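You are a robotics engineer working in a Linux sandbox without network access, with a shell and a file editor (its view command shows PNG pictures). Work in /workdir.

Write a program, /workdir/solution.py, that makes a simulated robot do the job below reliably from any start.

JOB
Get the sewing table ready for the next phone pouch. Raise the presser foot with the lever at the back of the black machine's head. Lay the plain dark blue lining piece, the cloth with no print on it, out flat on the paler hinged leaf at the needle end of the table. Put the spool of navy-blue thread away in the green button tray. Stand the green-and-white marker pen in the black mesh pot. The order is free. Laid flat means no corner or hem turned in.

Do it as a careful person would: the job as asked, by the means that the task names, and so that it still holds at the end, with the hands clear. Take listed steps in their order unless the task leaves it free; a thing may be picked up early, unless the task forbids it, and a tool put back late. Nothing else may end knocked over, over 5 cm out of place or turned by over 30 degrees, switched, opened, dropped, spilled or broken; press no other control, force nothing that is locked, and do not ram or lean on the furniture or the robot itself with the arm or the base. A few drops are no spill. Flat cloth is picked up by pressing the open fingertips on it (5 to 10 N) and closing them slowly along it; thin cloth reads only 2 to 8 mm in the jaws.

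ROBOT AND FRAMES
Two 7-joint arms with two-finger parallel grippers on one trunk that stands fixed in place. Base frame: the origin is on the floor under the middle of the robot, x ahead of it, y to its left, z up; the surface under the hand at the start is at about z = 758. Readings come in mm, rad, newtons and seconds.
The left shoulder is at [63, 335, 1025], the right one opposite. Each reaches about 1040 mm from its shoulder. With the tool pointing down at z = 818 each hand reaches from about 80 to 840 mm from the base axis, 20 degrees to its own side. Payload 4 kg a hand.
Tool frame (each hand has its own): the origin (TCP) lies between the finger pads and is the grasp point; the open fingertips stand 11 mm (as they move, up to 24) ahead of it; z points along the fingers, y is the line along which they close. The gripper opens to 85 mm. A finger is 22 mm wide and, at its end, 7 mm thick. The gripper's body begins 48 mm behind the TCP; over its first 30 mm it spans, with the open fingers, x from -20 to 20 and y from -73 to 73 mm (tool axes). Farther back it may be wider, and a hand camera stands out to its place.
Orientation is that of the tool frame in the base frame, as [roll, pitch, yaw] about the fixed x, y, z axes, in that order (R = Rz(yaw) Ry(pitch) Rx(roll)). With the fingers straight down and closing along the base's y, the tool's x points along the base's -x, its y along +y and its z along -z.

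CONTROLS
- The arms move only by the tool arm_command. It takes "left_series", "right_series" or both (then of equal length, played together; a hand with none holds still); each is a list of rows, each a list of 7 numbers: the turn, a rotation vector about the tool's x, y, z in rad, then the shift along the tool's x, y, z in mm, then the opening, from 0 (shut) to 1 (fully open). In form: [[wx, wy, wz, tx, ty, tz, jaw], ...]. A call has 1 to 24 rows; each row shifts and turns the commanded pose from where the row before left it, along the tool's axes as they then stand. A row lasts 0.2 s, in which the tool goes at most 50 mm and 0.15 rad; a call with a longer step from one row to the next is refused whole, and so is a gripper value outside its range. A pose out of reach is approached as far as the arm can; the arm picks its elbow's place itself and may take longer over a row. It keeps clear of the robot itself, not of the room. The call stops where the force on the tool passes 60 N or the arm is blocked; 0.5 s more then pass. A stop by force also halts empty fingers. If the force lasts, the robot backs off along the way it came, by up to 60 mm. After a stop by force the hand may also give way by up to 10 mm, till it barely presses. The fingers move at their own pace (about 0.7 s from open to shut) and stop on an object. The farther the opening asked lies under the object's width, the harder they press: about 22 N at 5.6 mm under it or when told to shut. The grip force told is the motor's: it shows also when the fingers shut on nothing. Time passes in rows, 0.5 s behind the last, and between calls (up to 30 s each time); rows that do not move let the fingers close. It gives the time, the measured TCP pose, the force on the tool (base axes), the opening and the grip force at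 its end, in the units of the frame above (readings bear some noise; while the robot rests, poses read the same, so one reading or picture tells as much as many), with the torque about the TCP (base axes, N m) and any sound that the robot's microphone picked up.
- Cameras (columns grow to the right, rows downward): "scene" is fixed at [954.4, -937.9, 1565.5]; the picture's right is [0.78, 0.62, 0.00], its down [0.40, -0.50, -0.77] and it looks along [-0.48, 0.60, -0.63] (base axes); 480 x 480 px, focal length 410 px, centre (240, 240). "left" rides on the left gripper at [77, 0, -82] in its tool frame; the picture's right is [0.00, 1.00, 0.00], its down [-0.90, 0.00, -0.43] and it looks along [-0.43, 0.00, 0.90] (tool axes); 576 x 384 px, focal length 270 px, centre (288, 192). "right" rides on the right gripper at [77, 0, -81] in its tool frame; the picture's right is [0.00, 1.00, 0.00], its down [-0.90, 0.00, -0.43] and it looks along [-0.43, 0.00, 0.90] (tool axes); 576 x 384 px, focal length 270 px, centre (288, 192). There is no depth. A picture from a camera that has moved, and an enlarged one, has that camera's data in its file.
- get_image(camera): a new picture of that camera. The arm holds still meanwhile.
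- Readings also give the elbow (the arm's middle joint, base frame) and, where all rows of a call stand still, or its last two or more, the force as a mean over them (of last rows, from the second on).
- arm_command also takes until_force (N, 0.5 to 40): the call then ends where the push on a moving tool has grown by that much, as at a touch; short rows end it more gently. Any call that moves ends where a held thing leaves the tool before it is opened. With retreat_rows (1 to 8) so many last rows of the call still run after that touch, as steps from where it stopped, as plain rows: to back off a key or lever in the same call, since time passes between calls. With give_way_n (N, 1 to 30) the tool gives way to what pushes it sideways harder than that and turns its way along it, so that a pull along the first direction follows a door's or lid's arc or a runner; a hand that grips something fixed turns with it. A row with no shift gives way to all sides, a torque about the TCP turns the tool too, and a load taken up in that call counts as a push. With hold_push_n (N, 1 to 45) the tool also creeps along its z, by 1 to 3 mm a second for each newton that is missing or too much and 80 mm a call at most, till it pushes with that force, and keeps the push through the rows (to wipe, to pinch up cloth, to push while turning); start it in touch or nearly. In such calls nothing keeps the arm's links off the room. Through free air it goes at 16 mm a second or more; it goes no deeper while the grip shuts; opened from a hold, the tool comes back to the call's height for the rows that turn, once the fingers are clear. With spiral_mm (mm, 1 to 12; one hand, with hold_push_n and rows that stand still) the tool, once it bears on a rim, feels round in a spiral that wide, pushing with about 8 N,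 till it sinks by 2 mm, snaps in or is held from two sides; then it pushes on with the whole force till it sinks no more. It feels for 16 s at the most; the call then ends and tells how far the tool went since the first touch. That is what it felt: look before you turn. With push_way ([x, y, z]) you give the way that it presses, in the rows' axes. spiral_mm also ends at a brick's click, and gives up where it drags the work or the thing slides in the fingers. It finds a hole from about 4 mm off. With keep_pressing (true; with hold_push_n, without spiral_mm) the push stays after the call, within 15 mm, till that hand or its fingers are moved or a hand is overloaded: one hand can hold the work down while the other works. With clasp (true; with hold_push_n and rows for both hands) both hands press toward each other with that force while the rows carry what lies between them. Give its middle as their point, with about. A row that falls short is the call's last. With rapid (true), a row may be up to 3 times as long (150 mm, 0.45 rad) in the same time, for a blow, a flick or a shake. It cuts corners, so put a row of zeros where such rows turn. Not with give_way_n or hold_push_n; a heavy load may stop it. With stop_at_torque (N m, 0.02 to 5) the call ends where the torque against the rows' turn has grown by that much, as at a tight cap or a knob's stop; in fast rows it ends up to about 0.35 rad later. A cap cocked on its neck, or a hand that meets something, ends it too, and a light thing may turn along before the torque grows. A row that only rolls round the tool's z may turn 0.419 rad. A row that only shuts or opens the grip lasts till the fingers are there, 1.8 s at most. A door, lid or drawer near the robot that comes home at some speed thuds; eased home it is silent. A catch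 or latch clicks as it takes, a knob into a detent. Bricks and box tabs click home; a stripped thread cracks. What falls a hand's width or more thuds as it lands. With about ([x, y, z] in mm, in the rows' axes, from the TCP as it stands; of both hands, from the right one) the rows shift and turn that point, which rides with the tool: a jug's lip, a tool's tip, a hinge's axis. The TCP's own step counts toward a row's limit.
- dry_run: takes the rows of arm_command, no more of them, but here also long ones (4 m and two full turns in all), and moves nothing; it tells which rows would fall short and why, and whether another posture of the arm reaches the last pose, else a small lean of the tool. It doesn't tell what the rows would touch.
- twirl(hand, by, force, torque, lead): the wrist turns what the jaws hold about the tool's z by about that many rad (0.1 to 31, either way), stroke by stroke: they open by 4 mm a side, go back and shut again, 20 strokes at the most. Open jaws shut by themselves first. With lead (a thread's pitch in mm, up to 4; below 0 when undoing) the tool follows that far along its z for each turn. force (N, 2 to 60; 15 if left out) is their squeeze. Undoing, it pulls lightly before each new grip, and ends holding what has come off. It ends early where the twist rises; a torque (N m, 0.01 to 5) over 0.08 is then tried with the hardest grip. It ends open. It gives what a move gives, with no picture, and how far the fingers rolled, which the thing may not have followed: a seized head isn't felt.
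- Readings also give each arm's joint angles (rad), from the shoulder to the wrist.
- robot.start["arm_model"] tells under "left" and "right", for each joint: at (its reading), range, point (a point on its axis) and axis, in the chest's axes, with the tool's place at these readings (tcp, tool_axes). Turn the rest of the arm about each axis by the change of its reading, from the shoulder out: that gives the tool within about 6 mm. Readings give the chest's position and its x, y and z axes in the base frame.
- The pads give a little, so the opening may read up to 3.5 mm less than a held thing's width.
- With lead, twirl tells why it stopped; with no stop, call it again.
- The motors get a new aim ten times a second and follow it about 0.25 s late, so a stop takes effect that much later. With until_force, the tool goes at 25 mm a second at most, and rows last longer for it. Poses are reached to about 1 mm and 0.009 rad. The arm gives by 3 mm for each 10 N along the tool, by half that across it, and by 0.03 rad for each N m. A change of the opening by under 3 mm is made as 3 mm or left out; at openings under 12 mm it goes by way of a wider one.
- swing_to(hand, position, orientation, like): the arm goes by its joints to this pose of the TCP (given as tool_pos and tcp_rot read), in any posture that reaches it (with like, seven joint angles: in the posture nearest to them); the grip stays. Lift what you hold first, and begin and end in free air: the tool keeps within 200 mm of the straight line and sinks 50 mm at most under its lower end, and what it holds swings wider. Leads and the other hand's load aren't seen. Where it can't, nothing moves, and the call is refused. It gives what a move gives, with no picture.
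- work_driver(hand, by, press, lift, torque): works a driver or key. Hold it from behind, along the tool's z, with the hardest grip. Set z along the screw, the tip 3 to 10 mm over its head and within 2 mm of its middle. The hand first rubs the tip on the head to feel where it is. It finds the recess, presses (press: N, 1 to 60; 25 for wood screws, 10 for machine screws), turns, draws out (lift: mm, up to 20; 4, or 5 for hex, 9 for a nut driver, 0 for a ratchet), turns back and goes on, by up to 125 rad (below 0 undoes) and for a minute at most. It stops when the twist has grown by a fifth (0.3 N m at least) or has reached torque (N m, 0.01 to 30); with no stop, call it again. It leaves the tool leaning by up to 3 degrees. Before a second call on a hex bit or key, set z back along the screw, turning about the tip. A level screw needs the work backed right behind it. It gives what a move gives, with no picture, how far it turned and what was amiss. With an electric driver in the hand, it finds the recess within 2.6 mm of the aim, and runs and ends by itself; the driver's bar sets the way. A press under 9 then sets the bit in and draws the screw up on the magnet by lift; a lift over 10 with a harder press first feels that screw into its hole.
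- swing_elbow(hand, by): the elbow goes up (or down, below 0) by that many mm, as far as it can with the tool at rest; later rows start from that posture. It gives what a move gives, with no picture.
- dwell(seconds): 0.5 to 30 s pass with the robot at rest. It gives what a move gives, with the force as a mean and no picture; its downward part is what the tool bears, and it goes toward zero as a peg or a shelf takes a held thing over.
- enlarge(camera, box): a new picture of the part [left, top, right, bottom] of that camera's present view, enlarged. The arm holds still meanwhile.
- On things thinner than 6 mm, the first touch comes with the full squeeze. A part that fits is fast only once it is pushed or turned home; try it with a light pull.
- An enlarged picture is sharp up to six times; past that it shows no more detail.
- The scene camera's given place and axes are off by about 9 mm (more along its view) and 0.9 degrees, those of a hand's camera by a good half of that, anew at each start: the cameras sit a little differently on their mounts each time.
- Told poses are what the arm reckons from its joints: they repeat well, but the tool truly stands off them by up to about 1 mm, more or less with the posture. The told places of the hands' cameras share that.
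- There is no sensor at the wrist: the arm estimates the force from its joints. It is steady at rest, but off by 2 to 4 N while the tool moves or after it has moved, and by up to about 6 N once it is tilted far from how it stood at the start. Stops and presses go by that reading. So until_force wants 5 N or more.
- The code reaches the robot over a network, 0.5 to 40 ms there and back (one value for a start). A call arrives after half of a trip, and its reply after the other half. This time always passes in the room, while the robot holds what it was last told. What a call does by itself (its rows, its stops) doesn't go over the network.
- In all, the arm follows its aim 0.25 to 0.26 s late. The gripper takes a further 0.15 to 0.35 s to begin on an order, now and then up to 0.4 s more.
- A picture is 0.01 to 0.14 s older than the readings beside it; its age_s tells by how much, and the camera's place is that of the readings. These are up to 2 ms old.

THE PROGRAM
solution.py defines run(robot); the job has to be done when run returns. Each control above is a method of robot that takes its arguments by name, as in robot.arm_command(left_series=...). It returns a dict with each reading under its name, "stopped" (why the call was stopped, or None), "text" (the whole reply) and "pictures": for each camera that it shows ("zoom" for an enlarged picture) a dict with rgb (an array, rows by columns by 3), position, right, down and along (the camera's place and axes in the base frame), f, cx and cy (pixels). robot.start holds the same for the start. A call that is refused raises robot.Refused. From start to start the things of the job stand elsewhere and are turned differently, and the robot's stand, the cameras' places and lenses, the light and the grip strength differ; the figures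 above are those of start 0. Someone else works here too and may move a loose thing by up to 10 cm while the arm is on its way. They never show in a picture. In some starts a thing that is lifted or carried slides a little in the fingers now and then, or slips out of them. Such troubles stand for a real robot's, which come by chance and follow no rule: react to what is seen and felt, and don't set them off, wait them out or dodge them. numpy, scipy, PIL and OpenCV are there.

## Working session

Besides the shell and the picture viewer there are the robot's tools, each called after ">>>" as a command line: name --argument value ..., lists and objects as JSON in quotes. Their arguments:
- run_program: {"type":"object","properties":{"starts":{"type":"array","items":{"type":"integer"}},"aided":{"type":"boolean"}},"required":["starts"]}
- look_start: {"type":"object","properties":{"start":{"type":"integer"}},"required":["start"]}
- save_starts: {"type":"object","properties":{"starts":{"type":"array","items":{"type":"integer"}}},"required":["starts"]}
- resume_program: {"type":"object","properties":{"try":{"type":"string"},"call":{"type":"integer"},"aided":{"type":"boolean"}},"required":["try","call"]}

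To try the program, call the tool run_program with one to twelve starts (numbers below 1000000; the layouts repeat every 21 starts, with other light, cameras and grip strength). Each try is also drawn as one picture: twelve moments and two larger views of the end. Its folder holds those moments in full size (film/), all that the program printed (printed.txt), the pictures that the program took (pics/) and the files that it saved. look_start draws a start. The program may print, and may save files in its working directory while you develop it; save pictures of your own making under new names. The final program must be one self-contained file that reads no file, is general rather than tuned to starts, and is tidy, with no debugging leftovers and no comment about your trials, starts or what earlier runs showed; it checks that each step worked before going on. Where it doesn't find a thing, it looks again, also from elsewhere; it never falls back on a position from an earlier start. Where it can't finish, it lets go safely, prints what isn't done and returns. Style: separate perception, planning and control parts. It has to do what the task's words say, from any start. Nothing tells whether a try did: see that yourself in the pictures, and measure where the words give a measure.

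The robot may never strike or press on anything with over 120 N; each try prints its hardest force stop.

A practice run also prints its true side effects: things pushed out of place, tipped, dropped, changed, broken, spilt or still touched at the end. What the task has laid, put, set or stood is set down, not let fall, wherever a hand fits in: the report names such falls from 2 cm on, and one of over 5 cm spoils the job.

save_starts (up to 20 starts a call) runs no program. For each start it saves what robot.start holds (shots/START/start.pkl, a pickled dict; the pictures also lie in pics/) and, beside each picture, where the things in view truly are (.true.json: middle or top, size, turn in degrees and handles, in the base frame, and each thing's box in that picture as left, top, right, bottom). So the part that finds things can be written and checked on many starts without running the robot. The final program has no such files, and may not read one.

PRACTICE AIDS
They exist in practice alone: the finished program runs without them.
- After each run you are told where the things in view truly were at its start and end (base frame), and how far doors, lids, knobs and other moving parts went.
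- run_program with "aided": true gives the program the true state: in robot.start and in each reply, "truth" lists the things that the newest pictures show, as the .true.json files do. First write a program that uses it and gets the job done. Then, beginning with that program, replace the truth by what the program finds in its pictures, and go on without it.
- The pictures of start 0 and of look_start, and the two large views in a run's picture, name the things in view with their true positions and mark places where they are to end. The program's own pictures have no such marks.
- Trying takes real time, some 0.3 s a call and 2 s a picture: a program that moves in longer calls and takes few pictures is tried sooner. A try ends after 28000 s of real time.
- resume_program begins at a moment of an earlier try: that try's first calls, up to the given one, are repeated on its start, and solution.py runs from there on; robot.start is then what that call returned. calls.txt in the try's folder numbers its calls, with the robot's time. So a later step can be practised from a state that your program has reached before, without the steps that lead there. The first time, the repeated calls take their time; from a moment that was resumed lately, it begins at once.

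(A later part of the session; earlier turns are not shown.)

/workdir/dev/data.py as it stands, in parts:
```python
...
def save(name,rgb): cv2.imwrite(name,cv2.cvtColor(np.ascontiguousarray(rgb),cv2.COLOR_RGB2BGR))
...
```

>>> run_program --starts '[112,113,114,115,116,117,118,119,120]'

```text
start 112: the program ran to its end; ended at 244 s after 112 calls; force stops 0; side effects: none; picture: runs/025_start112/film.png
truly, at the start (base frame, mm): presser foot lever middle [449.0, -197.0, 839.0], turned to -0.0 degrees (shut 0.0, open 80.0); quilted lining piece middle [838.0, -578.0, 759.0], its own corners [[934.0, -659.0, 758.0], [942.0, -511.0, 758.0], [744.0, -500.0, 759.0], [737.0, -648.0, 759.0]], 100% lying open; table leaf top top [530.0, -600.0, 758.0], turned 90.0 degrees; navy thread spool middle [500.0, 18.0, 968.0], turned 90.0 degrees; button tray middle [789.0, 31.0, 771.0], turned 150.0 degrees; marker pen middle [480.0, -370.0, 767.0], turned 90.0 degrees; pen pot middle [672.0, -219.0, 807.0], turned -165.0 degrees; bobbin winder lever middle [469.0, 62.0, 954.0], turned to 0.0 degrees (shut 0.0, open 50.0); foot pressure screw middle [483.0, -196.0, 956.0], turned to 0.0 degrees (shut -180.0, open 180.0); winder spindle middle [512.0, 58.0, 950.0], turned to 0.0 degrees (shut 0.0, open 360.0); hand wheel middle [500.0, 119.0, 903.0], turned to -0.0 degrees (shut 0.0, open 360.0); thread tension dial middle [481.0, -222.0, 861.0], turned to 0.0 degrees (shut -120.0, open 120.0); hand crank middle [500.0, 198.0, 956.0], turned to -0.0 degrees (shut 0.0, open 360.0); presser foot middle [484.0, -200.0, 816.0], slid to -0.0 (shut 0.0, open 10.0); stitch length lever middle [552.0, 56.0, 829.0], turned to 22.0 degrees (shut 30.0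, open -28.0); slide plate middle [500.0, -244.0, 759.0], slid to 0.0 (shut 0.0, open 52.0)
truly, at the end (base frame, mm): presser foot lever middle [430.0, -197.0, 882.0], turned to 80.0 degrees (shut 0.0, open 80.0); quilted lining piece middle [536.0, -599.0, 759.0], its own corners [[632.0, -679.0, 758.0], [639.0, -530.0, 758.0], [441.0, -521.0, 759.0], [435.0, -669.0, 759.0]], 100% lying open; table leaf top top [530.0, -600.0, 758.0], turned 90.0 degrees; navy thread spool middle [790.0, 30.0, 787.0], turned 97.0 degrees; button tray middle [789.0, 31.0, 771.0], turned 150.0 degrees; marker pen middle [670.0, -217.0, 830.0], turned 38.0 degrees; pen pot middle [672.0, -219.0, 807.0], turned -165.0 degrees; hand crank middle [500.0, 198.0, 956.0], turned to -0.0 degrees (shut 0.0, open 360.0); stray button middle [545.0, 400.0, 760.0], turned 100.0 degrees; hand wheel middle [500.0, 119.0, 903.0], turned to -0.0 degrees (shut 0.0, open 360.0); table leaf middle [529.0, -551.0, 749.0], turned to -0.0 degrees (shut 0.0, open 119.0); cloth snippet middle [381.0, 250.0, 760.0], its own corners [[386.0, 241.0, 758.0], [383.0, 263.0, 758.0], [375.0, 264.0, 760.0], [376.0, 238.0, 762.0]], 100% lying open; bobbin winder lever middle [469.0, 62.0, 954.0], turned to 0.0 degrees (shut 0.0, open 50.0)
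truly, parts that move: presser foot lever turns from 0 (shut) to 80 (open) degrees: -0 at the start, -0 to 80 on the way, 80 at the end; bobbin winder lever turns from 0 (shut) to 50 (open) degrees: 0 at the start, 0 to 0 on the way, 0 at the end; foot pressure screw turns from -180 (shut) to 180 (open) degrees: 0 at the start, 0 to 0 on the way, 0 at the end; winder spindle turns from 0 (shut) to 360 (open) degrees: 0 at the start, 0 to 0 on the way, 0 at the end; hand wheel turns from 0 (shut) to 360 (open) degrees: -0 at the start, -0 to -0 on the way, -0 at the end; thread tension dial turns from -120 (shut) to 120 (open) degrees: 0 at the start, 0 to 0 on the way, 0 at the end; hand crank turns from 0 (shut) to 360 (open) degrees: -0 at the start, -0 to -0 on the way, -0 at the end; presser foot slides from 0 (shut) to 10 (open) mm: -0 at the start, -0 to 8.3 on the way, 8.3 at the end
The table is ready.

start 113: the program ran to its end; ended at 258 s after 115 calls; force stops 0; side effects: none; picture: runs/025_start113/film.png
truly, at the start (base frame, mm): presser foot lever middle [449.0, -197.0, 839.0], turned to -0.0 degrees (shut 0.0, open 80.0); quilted lining piece middle [838.0, -578.0, 759.0], its own corners [[934.0, -659.0, 758.0], [942.0, -511.0, 758.0], [744.0, -500.0, 759.0], [737.0, -648.0, 759.0]], 100% lying open; table leaf top top [530.0, -600.0, 758.0], turned 90.0 degrees; navy thread spool middle [500.0, 18.0, 968.0], turned 90.0 degrees; button tray middle [792.0, 71.0, 771.0], turned 69.0 degrees; marker pen middle [480.0, -370.0, 767.0], turned 90.0 degrees; pen pot middle [811.0, -224.0, 807.0], turned -157.0 degrees; bobbin winder lever middle [469.0, 62.0, 954.0], turned to 0.0 degrees (shut 0.0, open 50.0); winder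 spindle middle [512.0, 58.0, 950.0], turned to 0.0 degrees (shut 0.0, open 360.0); foot pressure screw middle [483.0, -196.0, 956.0], turned to 0.0 degrees (shut -180.0, open 180.0); hand crank middle [500.0, 198.0, 956.0], turned to -0.0 degrees (shut 0.0, open 360.0); hand wheel middle [500.0, 119.0, 903.0], turned to -0.0 degrees (shut 0.0, open 360.0); thread tension dial middle [481.0, -222.0, 861.0], turned to 0.0 degrees (shut -120.0, open 120.0); stitch length lever middle [552.0, 56.0, 829.0], turned to 22.0 degrees (shut 30.0, open -28.0)
truly, at the end (base frame, mm): presser foot lever middle [430.0, -197.0, 882.0], turned to 80.0 degrees (shut 0.0, open 80.0); quilted lining piece middle [530.0, -605.0, 759.0], its own corners [[625.0, -686.0, 758.0], [634.0, -538.0, 758.0], [437.0, -525.0, 759.0], [428.0, -673.0, 759.0]], 100% lying open; table leaf top top [530.0, -600.0, 758.0], turned 90.0 degrees; navy thread spool middle [796.0, 67.0, 787.0], turned 91.0 degrees; button tray middle [792.0, 71.0, 771.0], turned 69.0 degrees; marker pen middle [806.0, -225.0, 830.0], turned -73.0 degrees; pen pot middle [811.0, -224.0, 807.0], turned -157.0 degrees; hand crank middle [500.0, 198.0, 956.0], turned to -0.0 degrees (shut 0.0, open 360.0); hand wheel middle [500.0, 119.0, 903.0], turned to -0.0 degrees (shut 0.0, open 360.0); table leaf middle [529.0, -551.0, 749.0], turned to -0.0 degrees (shut 0.0, open 119.0); cloth snippet middle [381.0, 250.0, 760.0], its own corners [[386.0, 241.0, 758.0], [383.0, 263.0, 758.0], [375.0, 264.0, 760.0], [376.0, 238.0, 762.0]], 100% lying open; bobbin winder lever middle [469.0, 62.0, 954.0], turned to 0.0 degrees (shut 0.0, open 50.0)
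truly, parts that move: presser foot lever turns from 0 (shut) to 80 (open) degrees: -0 at the start, -0 to 80 on the way, 80 at the end; bobbin winder lever turns from 0 (shut) to 50 (open) degrees: 0 at the start, 0 to 0 on the way, 0 at the end; winder spindle turns from 0 (shut) to 360 (open) degrees: 0 at the start, 0 to 0 on the way, 0 at the end; foot pressure screw turns from -180 (shut) to 180 (open) degrees: 0 at the start, 0 to 0 on the way, 0 at the end; hand crank turns from 0 (shut) to 360 (open) degrees: -0 at the start, -0 to -0 on the way, -0 at the end; hand wheel turns from 0 (shut) to 360 (open) degrees: -0 at the start, -0 to -0 on the way, -0 at the end; thread tension dial turns from -120 (shut) to 120 (open) degrees: 0 at the start, 0 to 0 on the way, 0 at the end; stitch length lever turns from 30 (shut) to -28 (open) degrees: 22 at the start, 22 to 22 on the way, 22 at the end
The table is ready.

start 114: the program ran to its end; ended at 244 s after 110 calls; force stops 0; side effects: none; picture: runs/025_start114/film.png
truly, at the start (base frame, mm): presser foot lever middle [449.0, -97.0, 839.0], turned to -0.0 degrees (shut 0.0, open 80.0); quilted lining piece middle [838.0, -478.0, 759.0], its own corners [[934.0, -559.0, 758.0], [942.0, -411.0, 758.0], [744.0, -400.0, 759.0], [737.0, -548.0, 759.0]], 100% lying open; table leaf top top [530.0, -500.0, 758.0], turned 90.0 degrees; navy thread spool middle [500.0, 118.0, 968.0], turned 90.0 degrees; button tray middle [828.0, 151.0, 771.0], turned -22.0 degrees; marker pen middle [480.0, -270.0, 767.0], turned 90.0 degrees; pen pot middle [832.0, -174.0, 807.0], turned 2.0 degrees; foot pressure screw middle [483.0, -96.0, 956.0], turned to 0.0 degrees (shut -180.0, open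 180.0); bobbin winder lever middle [468.0, 162.0, 954.0], turned to 0.0 degrees (shut 0.0, open 50.0); winder spindle middle [512.0, 158.0, 950.0], turned to 0.0 degrees (shut 0.0, open 360.0); thread take-up lever middle [500.0, -113.0, 920.0], slid to -0.0 (shut -35.0, open 12.0); needle bar middle [496.0, -99.0, 865.0], slid to 7.7 (shut -3.0, open 29.0); hand wheel middle [500.0, 219.0, 903.0], turned to -0.0 degrees (shut 0.0, open 360.0); thread tension dial middle [481.0, -122.0, 861.0], turned to 0.0 degrees (shut -120.0, open 120.0); hand crank middle [500.0, 298.0, 956.0], turned to -0.0 degrees (shut 0.0, open 360.0); presser foot middle [484.0, -100.0, 816.0], slid to -0.0 (shut 0.0, open 10.0)
truly, at the end (base frame, mm): presser foot lever middle [430.0, -97.0, 882.0], turned to 80.0 degrees (shut 0.0, open 80.0); quilted lining piece middle [529.0, -499.0, 759.0], its own corners [[625.0, -580.0, 758.0], [633.0, -431.0, 758.0], [435.0, -421.0, 759.0], [428.0, -569.0, 759.0]], 100% lying open; table leaf top top [530.0, -500.0, 758.0], turned 90.0 degrees; navy thread spool middle [826.0, 152.0, 787.0], turned 100.0 degrees; button tray middle [828.0, 151.0, 771.0], turned -22.0 degrees; marker pen middle [852.0, -171.0, 829.0], turned -171.0 degrees; pen pot middle [832.0, -174.0, 807.0], turned 2.0 degrees; hand crank middle [500.0, 298.0, 956.0], turned to -0.0 degrees (shut 0.0, open 360.0); hand wheel middle [500.0, 219.0, 903.0], turned to -0.0 degrees (shut 0.0, open 360.0); bobbin winder lever middle [468.0, 162.0, 954.0], turned to 0.0 degrees (shut 0.0, open 50.0); pink thread spool middle [395.0, 530.0, 779.0], turned 90.0 degrees; white thread spool middle [422.0, 594.0, 779.0], turned 90.0 degrees; black thread spool middle [379.0, 624.0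, 779.0], turned 90.0 degrees; yellow thread spool middle [406.0, 692.0, 779.0], turned 90.0 degrees; pencil middle [545.0, 600.0, 762.0], turned 93.0 degrees
truly, parts that move: presser foot lever turns from 0 (shut) to 80 (open) degrees: -0 at the start, -0 to 80 on the way, 80 at the end; foot pressure screw turns from -180 (shut) to 180 (open) degrees: 0 at the start, 0 to 0 on the way, 0 at the end; bobbin winder lever turns from 0 (shut) to 50 (open) degrees: 0 at the start, 0 to 0 on the way, 0 at the end; winder spindle turns from 0 (shut) to 360 (open) degrees: 0 at the start, 0 to 0 on the way, 0 at the end; thread take-up lever slides from -35 (shut) to 12 (open) mm: -0 at the start, -0 to -0 on the way, -0 at the end; needle bar slides from -3 (shut) to 29 (open) mm: 7.7 at the start, 7.7 to 7.7 on the way, 7.7 at the end; hand wheel turns from 0 (shut) to 360 (open) degrees: -0 at the start, -0 to -0 on the way, -0 at the end; thread tension dial turns from -120 (shut) to 120 (open) degrees: 0 at the start, 0 to 0 on the way, 0 at the end
Setback: the pen slipped out of the fingers.
The table is ready.

start 115: the program ran to its end; ended at 241 s after 112 calls; force stops 0; side effects: none; picture: runs/025_start115/film.png
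truly, at the start (base frame, mm): presser foot lever middle [399.0, -147.0, 839.0], turned to -0.0 degrees (shut 0.0, open 80.0); quilted lining piece middle [788.0, -528.0, 759.0], its own corners [[884.0, -609.0, 758.0], [892.0, -461.0, 758.0], [694.0, -450.0, 759.0], [687.0, -598.0, 759.0]], 100% lying open; table leaf top top [480.0, -550.0, 758.0], turned 90.0 degrees; navy thread spool middle [450.0, 68.0, 968.0], turned 90.0 degrees; button tray middle [712.0, 2.0, 771.0], turned -88.0 degrees; marker pen middle [430.0, -320.0, 767.0], turned 90.0 degrees; pen pot middle [806.0, -394.0, 807.0], turned -55.0 degrees; foot pressure screw middle [433.0, -146.0, 956.0], turned to 0.0 degrees (shut -180.0, open 180.0); thread take-up lever middle [450.0, -163.0, 920.0], slid to -0.0 (shut -35.0, open 12.0); winder spindle middle [462.0, 108.0, 950.0], turned to 0.0 degrees (shut 0.0, open 360.0); bobbin winder lever middle [419.0, 112.0, 954.0], turned to 0.0 degrees (shut 0.0, open 50.0); needle bar middle [446.0, -149.0, 865.0], slid to 7.7 (shut -3.0, open 29.0); thread tension dial middle [431.0, -172.0, 861.0], turned to 0.0 degrees (shut -120.0, open 120.0); hand wheel middle [450.0, 169.0, 903.0], turned to -0.0 degrees (shut 0.0, open 360.0); presser foot middle [434.0, -150.0, 816.0], slid to -0.0 (shut 0.0, open 10.0); hand crank middle [450.0, 248.0, 956.0], turned to -0.0 degrees (shut 0.0, open 360.0)
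truly, at the end (base frame, mm): presser foot lever middle [380.0, -147.0, 882.0], turned to 80.0 degrees (shut 0.0, open 80.0); quilted lining piece middle [479.0, -552.0, 759.0], its own corners [[575.0, -632.0, 758.0], [582.0, -484.0, 758.0], [385.0, -474.0, 759.0], [378.0, -622.0, 759.0]], 100% lying open; table leaf top top [480.0, -550.0, 758.0], turned 90.0 degrees; navy thread spool middle [713.0, 1.0, 787.0], turned 97.0 degrees; button tray middle [712.0, 2.0, 771.0], turned -88.0 degrees; marker pen middle [810.0, -394.0, 830.0], turned -46.0 degrees; pen pot middle [806.0, -394.0, 807.0], turned -55.0 degrees; hand crank middle [450.0, 248.0, 956.0], turned to -0.0 degrees (shut 0.0, open 360.0); pink thread spool middle [345.0, 480.0, 779.0], turned 90.0 degrees; hand wheel middle [450.0, 169.0, 903.0], turned to -0.0 degrees (shut 0.0, open 360.0); white thread spool middle [372.0, 544.0, 779.0], turned 90.0 degrees; bobbin winder lever middle [419.0, 112.0, 954.0], turned to 0.0 degrees (shut 0.0, open 50.0); black thread spool middle [329.0, 574.0, 779.0], turned 90.0 degrees; winder spindle middle [462.0, 108.0, 950.0], turned to 0.0 degrees (shut 0.0, open 360.0); pencil middle [495.0, 550.0, 762.0], turned 93.0 degrees; yellow thread spool middle [356.0, 642.0, 779.0], turned 90.0 degrees
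truly, parts that move: presser foot lever turns from 0 (shut) to 80 (open) degrees: -0 at the start, -0 to 80 on the way, 80 at the end; foot pressure screw turns from -180 (shut) to 180 (open) degrees: 0 at the start, 0 to 0 on the way, 0 at the end; thread take-up lever slides from -35 (shut) to 12 (open) mm: -0 at the start, -0 to -0 on the way, -0 at the end; winder spindle turns from 0 (shut) to 360 (open) degrees: 0 at the start, 0 to 0 on the way, 0 at the end; bobbin winder lever turns from 0 (shut) to 50 (open) degrees: 0 at the start, 0 to 0 on the way, 0 at the end; needle bar slides from -3 (shut) to 29 (open) mm: 7.7 at the start, 7.7 to 7.7 on the way, 7.7 at the end; thread tension dial turns from -120 (shut) to 120 (open) degrees: 0 at the start, 0 to 0 on the way, 0 at the end; hand wheel turns from 0 (shut) to 360 (open) degrees: -0 at the start, -0 to -0 on the way, -0 at the end
The table is ready.

start 116: the program ran to its end; ended at 243 s after 114 calls; force stops 0; side effects: none; picture: runs/025_start116/film.png
truly, at the start (base frame, mm): presser foot lever middle [399.0, -97.0, 839.0], turned to -0.0 degrees (shut 0.0, open 80.0); quilted lining piece middle [788.0, -478.0, 759.0], its own corners [[884.0, -559.0, 758.0], [892.0, -411.0, 758.0], [694.0, -400.0, 759.0], [687.0, -548.0, 759.0]], 100% lying open; table leaf top top [480.0, -500.0, 758.0], turned 90.0 degrees; navy thread spool middle [450.0, 118.0, 968.0], turned 90.0 degrees; button tray middle [857.0, 17.0, 771.0], turned -49.0 degrees; marker pen middle [430.0, -270.0, 767.0], turned 90.0 degrees; pen pot middle [795.0, -157.0, 807.0], turned -77.0 degrees; foot pressure screw middle [433.0, -96.0, 956.0], turned to 0.0 degrees (shut -180.0, open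 180.0); winder spindle middle [462.0, 158.0, 950.0], turned to 0.0 degrees (shut 0.0, open 360.0); bobbin winder lever middle [418.0, 162.0, 954.0], turned to 0.0 degrees (shut 0.0, open 50.0); needle bar middle [446.0, -99.0, 865.0], slid to 7.7 (shut -3.0, open 29.0); thread tension dial middle [431.0, -122.0, 861.0], turned to 0.0 degrees (shut -120.0, open 120.0); hand wheel middle [450.0, 219.0, 903.0], turned to -0.0 degrees (shut 0.0, open 360.0); presser foot middle [434.0, -100.0, 816.0], slid to -0.0 (shut 0.0, open 10.0); hand crank middle [450.0, 298.0, 956.0], turned to -0.0 degrees (shut 0.0, open 360.0); slide plate middle [450.0, -144.0, 759.0], slid to 0.0 (shut 0.0, open 52.0)
truly, at the end (base frame, mm): presser foot lever middle [380.0, -97.0, 882.0], turned to 80.0 degrees (shut 0.0, open 80.0); quilted lining piece middle [481.0, -503.0, 759.0], its own corners [[573.0, -587.0, 758.0], [587.0, -440.0, 758.0], [390.0, -420.0, 759.0], [376.0, -568.0, 759.0]], 100% lying open; table leaf top top [480.0, -500.0, 758.0], turned 90.0 degrees; navy thread spool middle [859.0, 16.0, 787.0], turned 97.0 degrees; button tray middle [857.0, 17.0, 771.0], turned -49.0 degrees; marker pen middle [790.0, -158.0, 830.0], turned 53.0 degrees; pen pot middle [795.0, -157.0, 807.0], turned -77.0 degrees; hand crank middle [450.0, 298.0, 956.0], turned to -0.0 degrees (shut 0.0, open 360.0); hand wheel middle [450.0, 219.0, 903.0], turned to -0.0 degrees (shut 0.0, open 360.0); table leaf middle [479.0, -451.0, 749.0], turned to -0.0 degrees (shut 0.0, open 119.0)
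truly, parts that move: presser foot lever turns from 0 (shut) to 80 (open) degrees: -0 at the start, -0 to 80 on the way, 80 at the end; foot pressure screw turns from -180 (shut) to 180 (open) degrees: 0 at the start, 0 to 0 on the way, 0 at the end; winder spindle turns from 0 (shut) to 360 (open) degrees: 0 at the start, 0 to 0 on the way, 0 at the end; bobbin winder lever turns from 0 (shut) to 50 (open) degrees: 0 at the start, 0 to 0 on the way, 0 at the end; needle bar slides from -3 (shut) to 29 (open) mm: 7.7 at the start, 7.7 to 7.7 on the way, 7.7 at the end; thread tension dial turns from -120 (shut) to 120 (open) degrees: 0 at the start, 0 to 0 on the way, 0 at the end; hand wheel turns from 0 (shut) to 360 (open) degrees: -0 at the start, -0 to -0 on the way, -0 at the end; presser foot slides from 0 (shut) to 10 (open) mm: -0 at the start, -0 to 8.3 on the way, 8.3 at the end
The table is ready.

start 117: the program ran to its end; ended at 232 s after 110 calls; force stops 0; side effects: none; picture: runs/025_start117/film.png
truly, at the start (base frame, mm): presser foot lever middle [449.0, -197.0, 839.0], turned to -0.0 degrees (shut 0.0, open 80.0); quilted lining piece middle [838.0, -579.0, 759.0], its own corners [[934.0, -659.0, 758.0], [942.0, -511.0, 758.0], [744.0, -500.0, 759.0], [737.0, -649.0, 759.0]], 100% lying open; table leaf top top [530.0, -600.0, 758.0], turned 90.0 degrees; navy thread spool middle [500.0, 18.0, 968.0], turned 90.0 degrees; button tray middle [725.0, -241.0, 771.0], turned 86.0 degrees; marker pen middle [480.0, -370.0, 767.0], turned 90.0 degrees; pen pot middle [850.0, -347.0, 807.0], turned 174.0 degrees; bobbin winder lever middle [469.0, 62.0, 954.0], turned to 0.0 degrees (shut 0.0, open 50.0); foot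 pressure screw middle [482.0, -196.0, 956.0], turned to 0.0 degrees (shut -180.0, open 180.0); winder spindle middle [512.0, 58.0, 950.0], turned to 0.0 degrees (shut 0.0, open 360.0); thread take-up lever middle [500.0, -213.0, 920.0], slid to -0.0 (shut -35.0, open 12.0); hand wheel middle [500.0, 119.0, 903.0], turned to -0.0 degrees (shut 0.0, open 360.0); needle bar middle [496.0, -199.0, 865.0], slid to 7.7 (shut -3.0, open 29.0); thread tension dial middle [481.0, -222.0, 861.0], turned to 0.0 degrees (shut -120.0, open 120.0); hand crank middle [500.0, 198.0, 956.0], turned to -0.0 degrees (shut 0.0, open 360.0); presser foot middle [484.0, -200.0, 816.0], slid to -0.0 (shut 0.0, open 10.0)
truly, at the end (base frame, mm): presser foot lever middle [430.0, -197.0, 882.0], turned to 80.0 degrees (shut 0.0, open 80.0); quilted lining piece middle [531.0, -603.0, 759.0], its own corners [[623.0, -688.0, 758.0], [638.0, -540.0, 758.0], [441.0, -521.0, 759.0], [427.0, -668.0, 759.0]], 100% lying open; table leaf top top [530.0, -600.0, 758.0], turned 90.0 degrees; navy thread spool middle [723.0, -241.0, 787.0], turned 68.0 degrees; button tray middle [725.0, -241.0, 771.0], turned 86.0 degrees; marker pen middle [851.0, -346.0, 830.0], turned -60.0 degrees; pen pot middle [850.0, -347.0, 807.0], turned 174.0 degrees; hand crank middle [500.0, 198.0, 956.0], turned to -0.0 degrees (shut 0.0, open 360.0); hand wheel middle [500.0, 119.0, 903.0], turned to -0.0 degrees (shut 0.0, open 360.0); table leaf middle [529.0, -551.0, 749.0], turned to -0.0 degrees (shut 0.0, open 119.0); bobbin winder lever middle [469.0, 62.0, 954.0], turned to 0.0 degrees (shut 0.0, open 50.0)
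truly, parts that move: presser foot lever turns from 0 (shut) to 80 (open) degrees: -0 at the start, -0 to 80 on the way, 80 at the end; bobbin winder lever turns from 0 (shut) to 50 (open) degrees: 0 at the start, 0 to 0 on the way, 0 at the end; foot pressure screw turns from -180 (shut) to 180 (open) degrees: 0 at the start, 0 to 0 on the way, 0 at the end; winder spindle turns from 0 (shut) to 360 (open) degrees: 0 at the start, 0 to 0 on the way, 0 at the end; thread take-up lever slides from -35 (shut) to 12 (open) mm: -0 at the start, -0 to -0 on the way, -0 at the end; hand wheel turns from 0 (shut) to 360 (open) degrees: -0 at the start, -0 to -0 on the way, -0 at the end; needle bar slides from -3 (shut) to 29 (open) mm: 7.7 at the start, 7.7 to 7.7 on the way, 7.7 at the end; thread tension dial turns from -120 (shut) to 120 (open) degrees: 0 at the start, 0 to 0 on the way, 0 at the end
The table is ready.

start 118: the program ran to its end; ended at 257 s after 119 calls; force stops 0; side effects: none; picture: runs/025_start118/film.png
truly, at the start (base frame, mm): presser foot lever middle [449.0, -97.0, 839.0], turned to -0.0 degrees (shut 0.0, open 80.0); quilted lining piece middle [838.0, -478.0, 759.0], its own corners [[934.0, -559.0, 758.0], [942.0, -411.0, 758.0], [744.0, -400.0, 759.0], [737.0, -548.0, 759.0]], 100% lying open; table leaf top top [530.0, -500.0, 758.0], turned 90.0 degrees; navy thread spool middle [500.0, 118.0, 968.0], turned 90.0 degrees; button tray middle [877.0, 64.0, 771.0], turned -83.0 degrees; marker pen middle [480.0, -270.0, 767.0], turned 90.0 degrees; pen pot middle [823.0, -265.0, 807.0], turned -130.0 degrees; bobbin winder lever middle [468.0, 162.0, 954.0], turned to 0.0 degrees (shut 0.0, open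 50.0); foot pressure screw middle [483.0, -96.0, 956.0], turned to 0.0 degrees (shut -180.0, open 180.0); winder spindle middle [512.0, 158.0, 950.0], turned to 0.0 degrees (shut 0.0, open 360.0); thread take-up lever middle [500.0, -113.0, 920.0], slid to -0.0 (shut -35.0, open 12.0); hand wheel middle [500.0, 219.0, 903.0], turned to -0.0 degrees (shut 0.0, open 360.0); hand crank middle [500.0, 298.0, 956.0], turned to -0.0 degrees (shut 0.0, open 360.0); thread tension dial middle [481.0, -122.0, 861.0], turned to 0.0 degrees (shut -120.0, open 120.0); presser foot middle [484.0, -100.0, 816.0], slid to -0.0 (shut 0.0, open 10.0); slide plate middle [500.0, -144.0, 759.0], slid to 0.0 (shut 0.0, open 52.0)
truly, at the end (base frame, mm): presser foot lever middle [430.0, -97.0, 882.0], turned to 80.0 degrees (shut 0.0, open 80.0); quilted lining piece middle [530.0, -499.0, 759.0], its own corners [[626.0, -580.0, 758.0], [633.0, -431.0, 758.0], [436.0, -422.0, 759.0], [429.0, -570.0, 759.0]], 100% lying open; table leaf top top [530.0, -500.0, 758.0], turned 90.0 degrees; navy thread spool middle [875.0, 65.0, 787.0], turned 97.0 degrees; button tray middle [877.0, 64.0, 771.0], turned -83.0 degrees; marker pen middle [823.0, -264.0, 830.0], turned -94.0 degrees; pen pot middle [823.0, -265.0, 807.0], turned -130.0 degrees; hand crank middle [500.0, 298.0, 956.0], turned to -0.0 degrees (shut 0.0, open 360.0); hand wheel middle [500.0, 219.0, 903.0], turned to -0.0 degrees (shut 0.0, open 360.0); bobbin winder lever middle [468.0, 162.0, 954.0], turned to 0.0 degrees (shut 0.0, open 50.0); pink thread spool middle [395.0, 530.0, 779.0], turned 90.0 degrees; white thread spool middle [422.0, 594.0, 779.0], turned 90.0 degrees; yellow thread spool middle [406.0,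 692.0, 779.0], turned 90.0 degrees; pencil middle [545.0, 600.0, 762.0], turned 93.0 degrees
truly, parts that move: presser foot lever turns from 0 (shut) to 80 (open) degrees: -0 at the start, -0 to 80 on the way, 80 at the end; bobbin winder lever turns from 0 (shut) to 50 (open) degrees: 0 at the start, 0 to 0 on the way, 0 at the end; foot pressure screw turns from -180 (shut) to 180 (open) degrees: 0 at the start, 0 to 0 on the way, 0 at the end; winder spindle turns from 0 (shut) to 360 (open) degrees: 0 at the start, 0 to 0 on the way, 0 at the end; thread take-up lever slides from -35 (shut) to 12 (open) mm: -0 at the start, -0 to -0 on the way, -0 at the end; hand wheel turns from 0 (shut) to 360 (open) degrees: -0 at the start, -0 to -0 on the way, -0 at the end; hand crank turns from 0 (shut) to 360 (open) degrees: -0 at the start, -0 to -0 on the way, -0 at the end; thread tension dial turns from -120 (shut) to 120 (open) degrees: 0 at the start, 0 to 0 on the way, 0 at the end
The table is ready.

start 119: the program ran to its end; ended at 261 s after 116 calls; force stops 0; side effects: none; picture: runs/025_start119/film.png
truly, at the start (base frame, mm): presser foot lever middle [349.0, -147.0, 839.0], turned to -0.0 degrees (shut 0.0, open 80.0); quilted lining piece middle [738.0, -528.0, 759.0], its own corners [[834.0, -609.0, 758.0], [842.0, -461.0, 758.0], [644.0, -450.0, 759.0], [637.0, -598.0, 759.0]], 100% lying open; table leaf top top [430.0, -550.0, 758.0], turned 90.0 degrees; navy thread spool middle [400.0, 68.0, 968.0], turned 90.0 degrees; button tray middle [766.0, -135.0, 771.0], turned 88.0 degrees; marker pen middle [380.0, -320.0, 767.0], turned 90.0 degrees; pen pot middle [550.0, -34.0, 807.0], turned -63.0 degrees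; foot pressure screw middle [383.0, -146.0, 956.0], turned to 0.0 degrees (shut -180.0, open 180.0); winder spindle middle [412.0, 108.0, 950.0], turned to 0.0 degrees (shut 0.0, open 360.0); bobbin winder lever middle [369.0, 112.0, 954.0], turned to 0.0 degrees (shut 0.0, open 50.0); needle bar middle [396.0, -149.0, 865.0], slid to 7.7 (shut -3.0, open 29.0); thread tension dial middle [381.0, -172.0, 861.0], turned to 0.0 degrees (shut -120.0, open 120.0); hand wheel middle [400.0, 169.0, 903.0], turned to -0.0 degrees (shut 0.0, open 360.0); presser foot middle [384.0, -150.0, 816.0], slid to -0.0 (shut 0.0, open 10.0); stitch length lever middle [452.0, 106.0, 829.0], turned to 22.0 degrees (shut 30.0, open -28.0); hand crank middle [400.0, 248.0, 956.0], turned to -0.0 degrees (shut 0.0, open 360.0)
truly, at the end (base frame, mm): presser foot lever middle [330.0, -147.0, 882.0], turned to 80.0 degrees (shut 0.0, open 80.0); quilted lining piece middle [433.0, -557.0, 759.0], its own corners [[525.0, -641.0, 758.0], [539.0, -493.0, 758.0], [342.0, -475.0, 759.0], [328.0, -622.0, 759.0]], 100% lying open; table leaf top top [430.0, -550.0, 758.0], turned 90.0 degrees; navy thread spool middle [764.0, -134.0, 787.0], turned 53.0 degrees; button tray middle [766.0, -135.0, 771.0], turned 88.0 degrees; marker pen middle [547.0, -33.0, 830.0], turned 19.0 degrees; pen pot middle [550.0, -34.0, 807.0], turned -63.0 degrees; hand crank middle [400.0, 248.0, 956.0], turned to -0.0 degrees (shut 0.0, open 360.0); hand wheel middle [400.0, 169.0, 903.0], turned to -0.0 degrees (shut 0.0, open 360.0); pink thread spool middle [295.0, 480.0, 779.0], turned 90.0 degrees; white thread spool middle [322.0, 544.0, 779.0], turned 90.0 degrees; bobbin winder lever middle [369.0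, 112.0, 954.0], turned to 0.0 degrees (shut 0.0, open 50.0); black thread spool middle [279.0, 574.0, 779.0], turned 90.0 degrees; pencil middle [445.0, 550.0, 762.0], turned 93.0 degrees; table leaf middle [429.0, -501.0, 749.0], turned to -0.0 degrees (shut 0.0, open 119.0); yellow thread spool middle [306.0, 642.0, 779.0], turned 90.0 degrees
truly, parts that move: presser foot lever turns from 0 (shut) to 80 (open) degrees: -0 at the start, -0 to 80 on the way, 80 at the end; foot pressure screw turns from -180 (shut) to 180 (open) degrees: 0 at the start, 0 to 0 on the way, 0 at the end; winder spindle turns from 0 (shut) to 360 (open) degrees: 0 at the start, 0 to 0 on the way, 0 at the end; bobbin winder lever turns from 0 (shut) to 50 (open) degrees: 0 at the start, 0 to 0 on the way, 0 at the end; needle bar slides from -3 (shut) to 29 (open) mm: 7.7 at the start, 7.7 to 7.7 on the way, 7.7 at the end; thread tension dial turns from -120 (shut) to 120 (open) degrees: 0 at the start, 0 to 0 on the way, 0 at the end; hand wheel turns from 0 (shut) to 360 (open) degrees: -0 at the start, -0 to -0 on the way, -0 at the end; presser foot slides from 0 (shut) to 10 (open) mm: -0 at the start, -0 to 8.3 on the way, 8.3 at the end
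The table is ready.

start 120: the program ran to its end; ended at 235 s after 110 calls; force stops 0; side effects: none; picture: runs/025_start120/film.png
truly, at the start (base frame, mm): presser foot lever middle [449.0, -197.0, 839.0], turned to -0.0 degrees (shut 0.0, open 80.0); quilted lining piece middle [838.0, -578.0, 759.0], its own corners [[934.0, -659.0, 758.0], [942.0, -511.0, 758.0], [744.0, -500.0, 759.0], [737.0, -648.0, 759.0]], 100% lying open; table leaf top top [530.0, -600.0, 758.0], turned 90.0 degrees; navy thread spool middle [500.0, 18.0, 968.0], turned 90.0 degrees; button tray middle [783.0, -95.0, 771.0], turned -16.0 degrees; marker pen middle [480.0, -370.0, 767.0], turned 90.0 degrees; pen pot middle [944.0, -279.0, 807.0], turned -22.0 degrees; bobbin winder lever middle [469.0, 62.0, 954.0], turned to 0.0 degrees (shut 0.0, open 50.0); winder spindle middle [512.0, 58.0, 950.0], turned to 0.0 degrees (shut 0.0, open 360.0); foot pressure screw middle [483.0, -196.0, 956.0], turned to 0.0 degrees (shut -180.0, open 180.0); hand crank middle [500.0, 198.0, 956.0], turned to -0.0 degrees (shut 0.0, open 360.0); hand wheel middle [500.0, 119.0, 903.0], turned to -0.0 degrees (shut 0.0, open 360.0); stitch length lever middle [552.0, 56.0, 829.0], turned to 22.0 degrees (shut 30.0, open -28.0); needle bar middle [496.0, -199.0, 865.0], slid to 7.7 (shut -3.0, open 29.0); thread tension dial middle [481.0, -222.0, 861.0], turned to 0.0 degrees (shut -120.0, open 120.0); presser foot middle [484.0, -200.0, 816.0], slid to -0.0 (shut 0.0, open 10.0)
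truly, at the end (base frame, mm): presser foot lever middle [430.0, -197.0, 882.0], turned to 80.0 degrees (shut 0.0, open 80.0); quilted lining piece middle [529.0, -601.0, 759.0], its own corners [[626.0, -680.0, 758.0], [632.0, -532.0, 758.0], [434.0, -523.0, 759.0], [428.0, -672.0, 759.0]], 100% lying open; table leaf top top [530.0, -600.0, 758.0], turned 90.0 degrees; navy thread spool middle [784.0, -92.0, 787.0], turned 70.0 degrees; button tray middle [783.0, -95.0, 771.0], turned -16.0 degrees; marker pen middle [944.0, -277.0, 830.0], turned 1.0 degrees; pen pot middle [944.0, -279.0, 807.0], turned -22.0 degrees; hand crank middle [500.0, 198.0, 956.0], turned to -0.0 degrees (shut 0.0, open 360.0); hand wheel middle [500.0, 119.0, 903.0], turned to -0.0 degrees (shut 0.0, open 360.0); table leaf middle [529.0, -551.0, 749.0], turned to -0.0 degrees (shut 0.0, open 119.0); cloth snippet middle [381.0, 250.0, 760.0], its own corners [[386.0, 241.0, 758.0], [383.0, 263.0, 758.0], [375.0, 264.0, 760.0], [376.0, 238.0, 762.0]], 100% lying open; bobbin winder lever middle [469.0, 62.0, 954.0], turned to 0.0 degrees (shut 0.0, open 50.0)
truly, parts that move: presser foot lever turns from 0 (shut) to 80 (open) degrees: -0 at the start, -0 to 80 on the way, 80 at the end; bobbin winder lever turns from 0 (shut) to 50 (open) degrees: 0 at the start, 0 to 0 on the way, 0 at the end; winder spindle turns from 0 (shut) to 360 (open) degrees: 0 at the start, 0 to 0 on the way, 0 at the end; foot pressure screw turns from -180 (shut) to 180 (open) degrees: 0 at the start, 0 to 0 on the way, 0 at the end; hand crank turns from 0 (shut) to 360 (open) degrees: -0 at the start, -0 to -0 on the way, -0 at the end; hand wheel turns from 0 (shut) to 360 (open) degrees: -0 at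 the start, -0 to -0 on the way, -0 at the end; stitch length lever turns from 30 (shut) to -28 (open) degrees: 22 at the start, 22 to 22 on the way, 22 at the end; needle bar slides from -3 (shut) to 29 (open) mm: 7.7 at the start, 7.7 to 7.7 on the way, 7.7 at the end
The table is ready.
```

```bash
cd /workdir && ls runs/025_start114 runs/025_start114/pics | head -60 | tr '\n' ' '; echo; sed -n 50,85p runs/025_start114/calls.txt | tr '\n' ';'; echo; cat runs/025_start114/printed.txt; ls runs/024_start109/pics | tr '\n' ' '
```

```text
runs/025_start114: calls.txt film film.png pics printed.txt solution.py  runs/025_start114/pics: 000_left.json 000_left.png 000_right.json 000_right.png 000_scene.json 000_scene.png 005_right.json 005_right.png 007_right.json 007_right.png 010_right.json 010_right.png 013_right.json 013_right.png 016_right.json 016_right.png 020_left.json 020_left.png 022_left.json 022_left.png 025_left.json 025_left.png 027_left.json 027_left.png 052_left.json 052_left.png 062_left.json 062_left.png 066_left.json 066_left.png 074_left.json 074_left.png 081_right.json 081_right.png 089_right.json 089_right.png 093_right.json 093_right.png 104_right.json 104_right.png 106_right.json 106_right.png 112_right.json 112_right.png 116_right.json 116_right.png 125_right.json 125_right.png 128_left.json 128_left.png 132_right.json 
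50 121.0 s get_image;51 123.4 s arm_command;52 125.1 s arm_command;53 125.2 s dry_run;54 127.2 s arm_command;55 132.2 s swing_to;56 132.2 s get_image;57 133.7 s arm_command;58 138.0 s swing_to;59 142.5 s swing_to;60 142.5 s dry_run;61 144.4 s arm_command;62 144.4 s get_image;63 145.2 s arm_command;64 146.5 s arm_command;65 149.4 s arm_command;66 150.2 s arm_command;67 153.2 s arm_command;68 155.4 s arm_command;69 155.4 s get_image;70 155.4 s dry_run;71 159.8 s arm_command;72 159.8 s get_image;73 159.9 s dry_run;74 161.8 s arm_command;75 166.9 s arm_command;76 169.2 s arm_command;77 169.2 s dry_run;78 170.9 s arm_command;79 175.3 s swing_to;80 179.6 s swing_to;81 179.6 s get_image;82 185.4 s swing_to;83 185.4 s get_image;84 186.8 s arm_command;85 191.4 s swing_to;
Setback: the pen slipped out of the fingers.
The table is ready.
000_left.json 000_left.png 000_right.json 000_right.png 000_scene.json 000_scene.png 005_right.json 005_right.png 007_right.json 007_right.png 010_right.json 010_right.png 013_right.json 013_right.png 016_right.json 016_right.png 020_left.json 020_left.png 022_left.json 022_left.png 025_left.json 025_left.png 027_left.json 027_left.png 051_left.json 051_left.png 062_left.json 062_left.png 067_left.json 067_left.png 074_left.json 074_left.png 081_right.json 081_right.png 089_right.json 089_right.png 097_right.json 097_right.png 101_right.json 101_right.png 111_right.json 111_right.png 113_right.json 113_right.png 116_right.json 116_right.png 118_right.json 118_right.png 121_right.json 121_right.png 123_right.json 123_right.png 129_right.json 129_right.png 135_right.json 135_right.png 138_right.json 138_right.png 144_right.json 144_right.png 151_right.json 151_right.png 153_right.json 153_right.png 158_right.json 158_right.png 163_right.json 163_right.png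 171_right.json 171_right.png 174_left.json 174_left.png 178_right.json 178_right.png 180_right.json 180_right.png 182_right.json 182_right.png 
```

View /workdir/runs/025_start114/film.png

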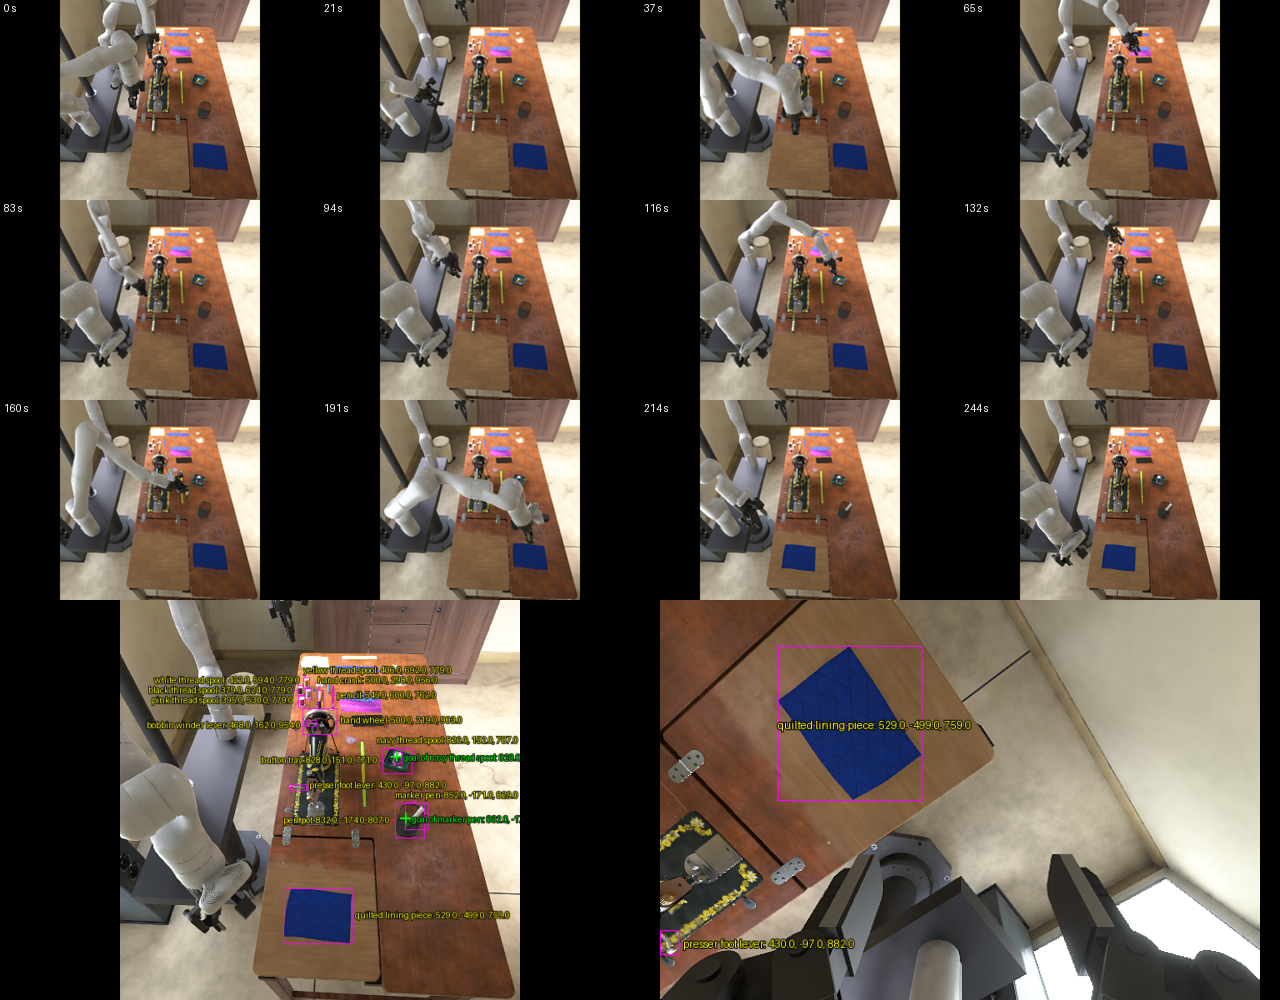

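```bash
cd /workdir && python3 - <<'E'
from PIL import Image
fs=['025_start114/pics/093_right.png','025_start114/pics/104_right.png','025_start114/pics/106_right.png','024_start109/pics/067_left.png','024_start109/pics/174_left.png','024_start109/pics/180_right.png']
W=Image.new('RGB',(576*3,384*2))
for i,f in enumerate(fs): W.paste(Image.open('runs/'+f).convert('RGB'),(576*(i%3),384*(i//3)))
W.save('dev/check_114_109.png')
E
cmp solution.py dev/final_v1.py && cmp solution.py runs/025_start120/solution.py && echo same; grep -l slipped runs/02[345]_*/printed.txt; cat runs/02[345]_*/printed.txt | sort | uniq -c
```

```text
same
runs/023_start101/printed.txt
runs/024_start109/printed.txt
runs/025_start114/printed.txt
      3 Setback: the pen slipped out of the fingers.
     21 The table is ready.
```

View /workdir/dev/check_114_109.png

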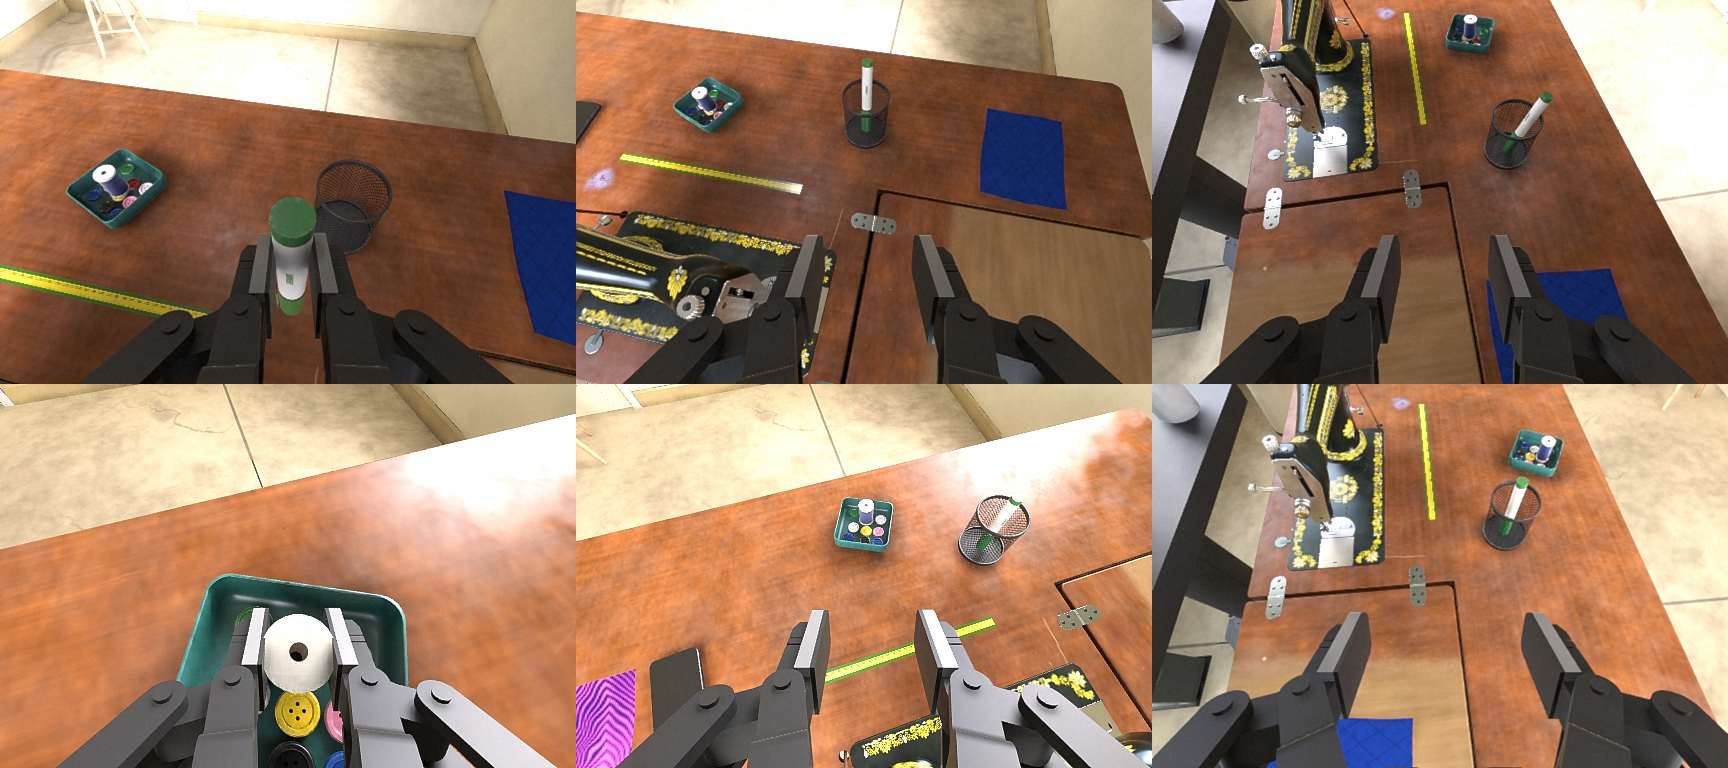

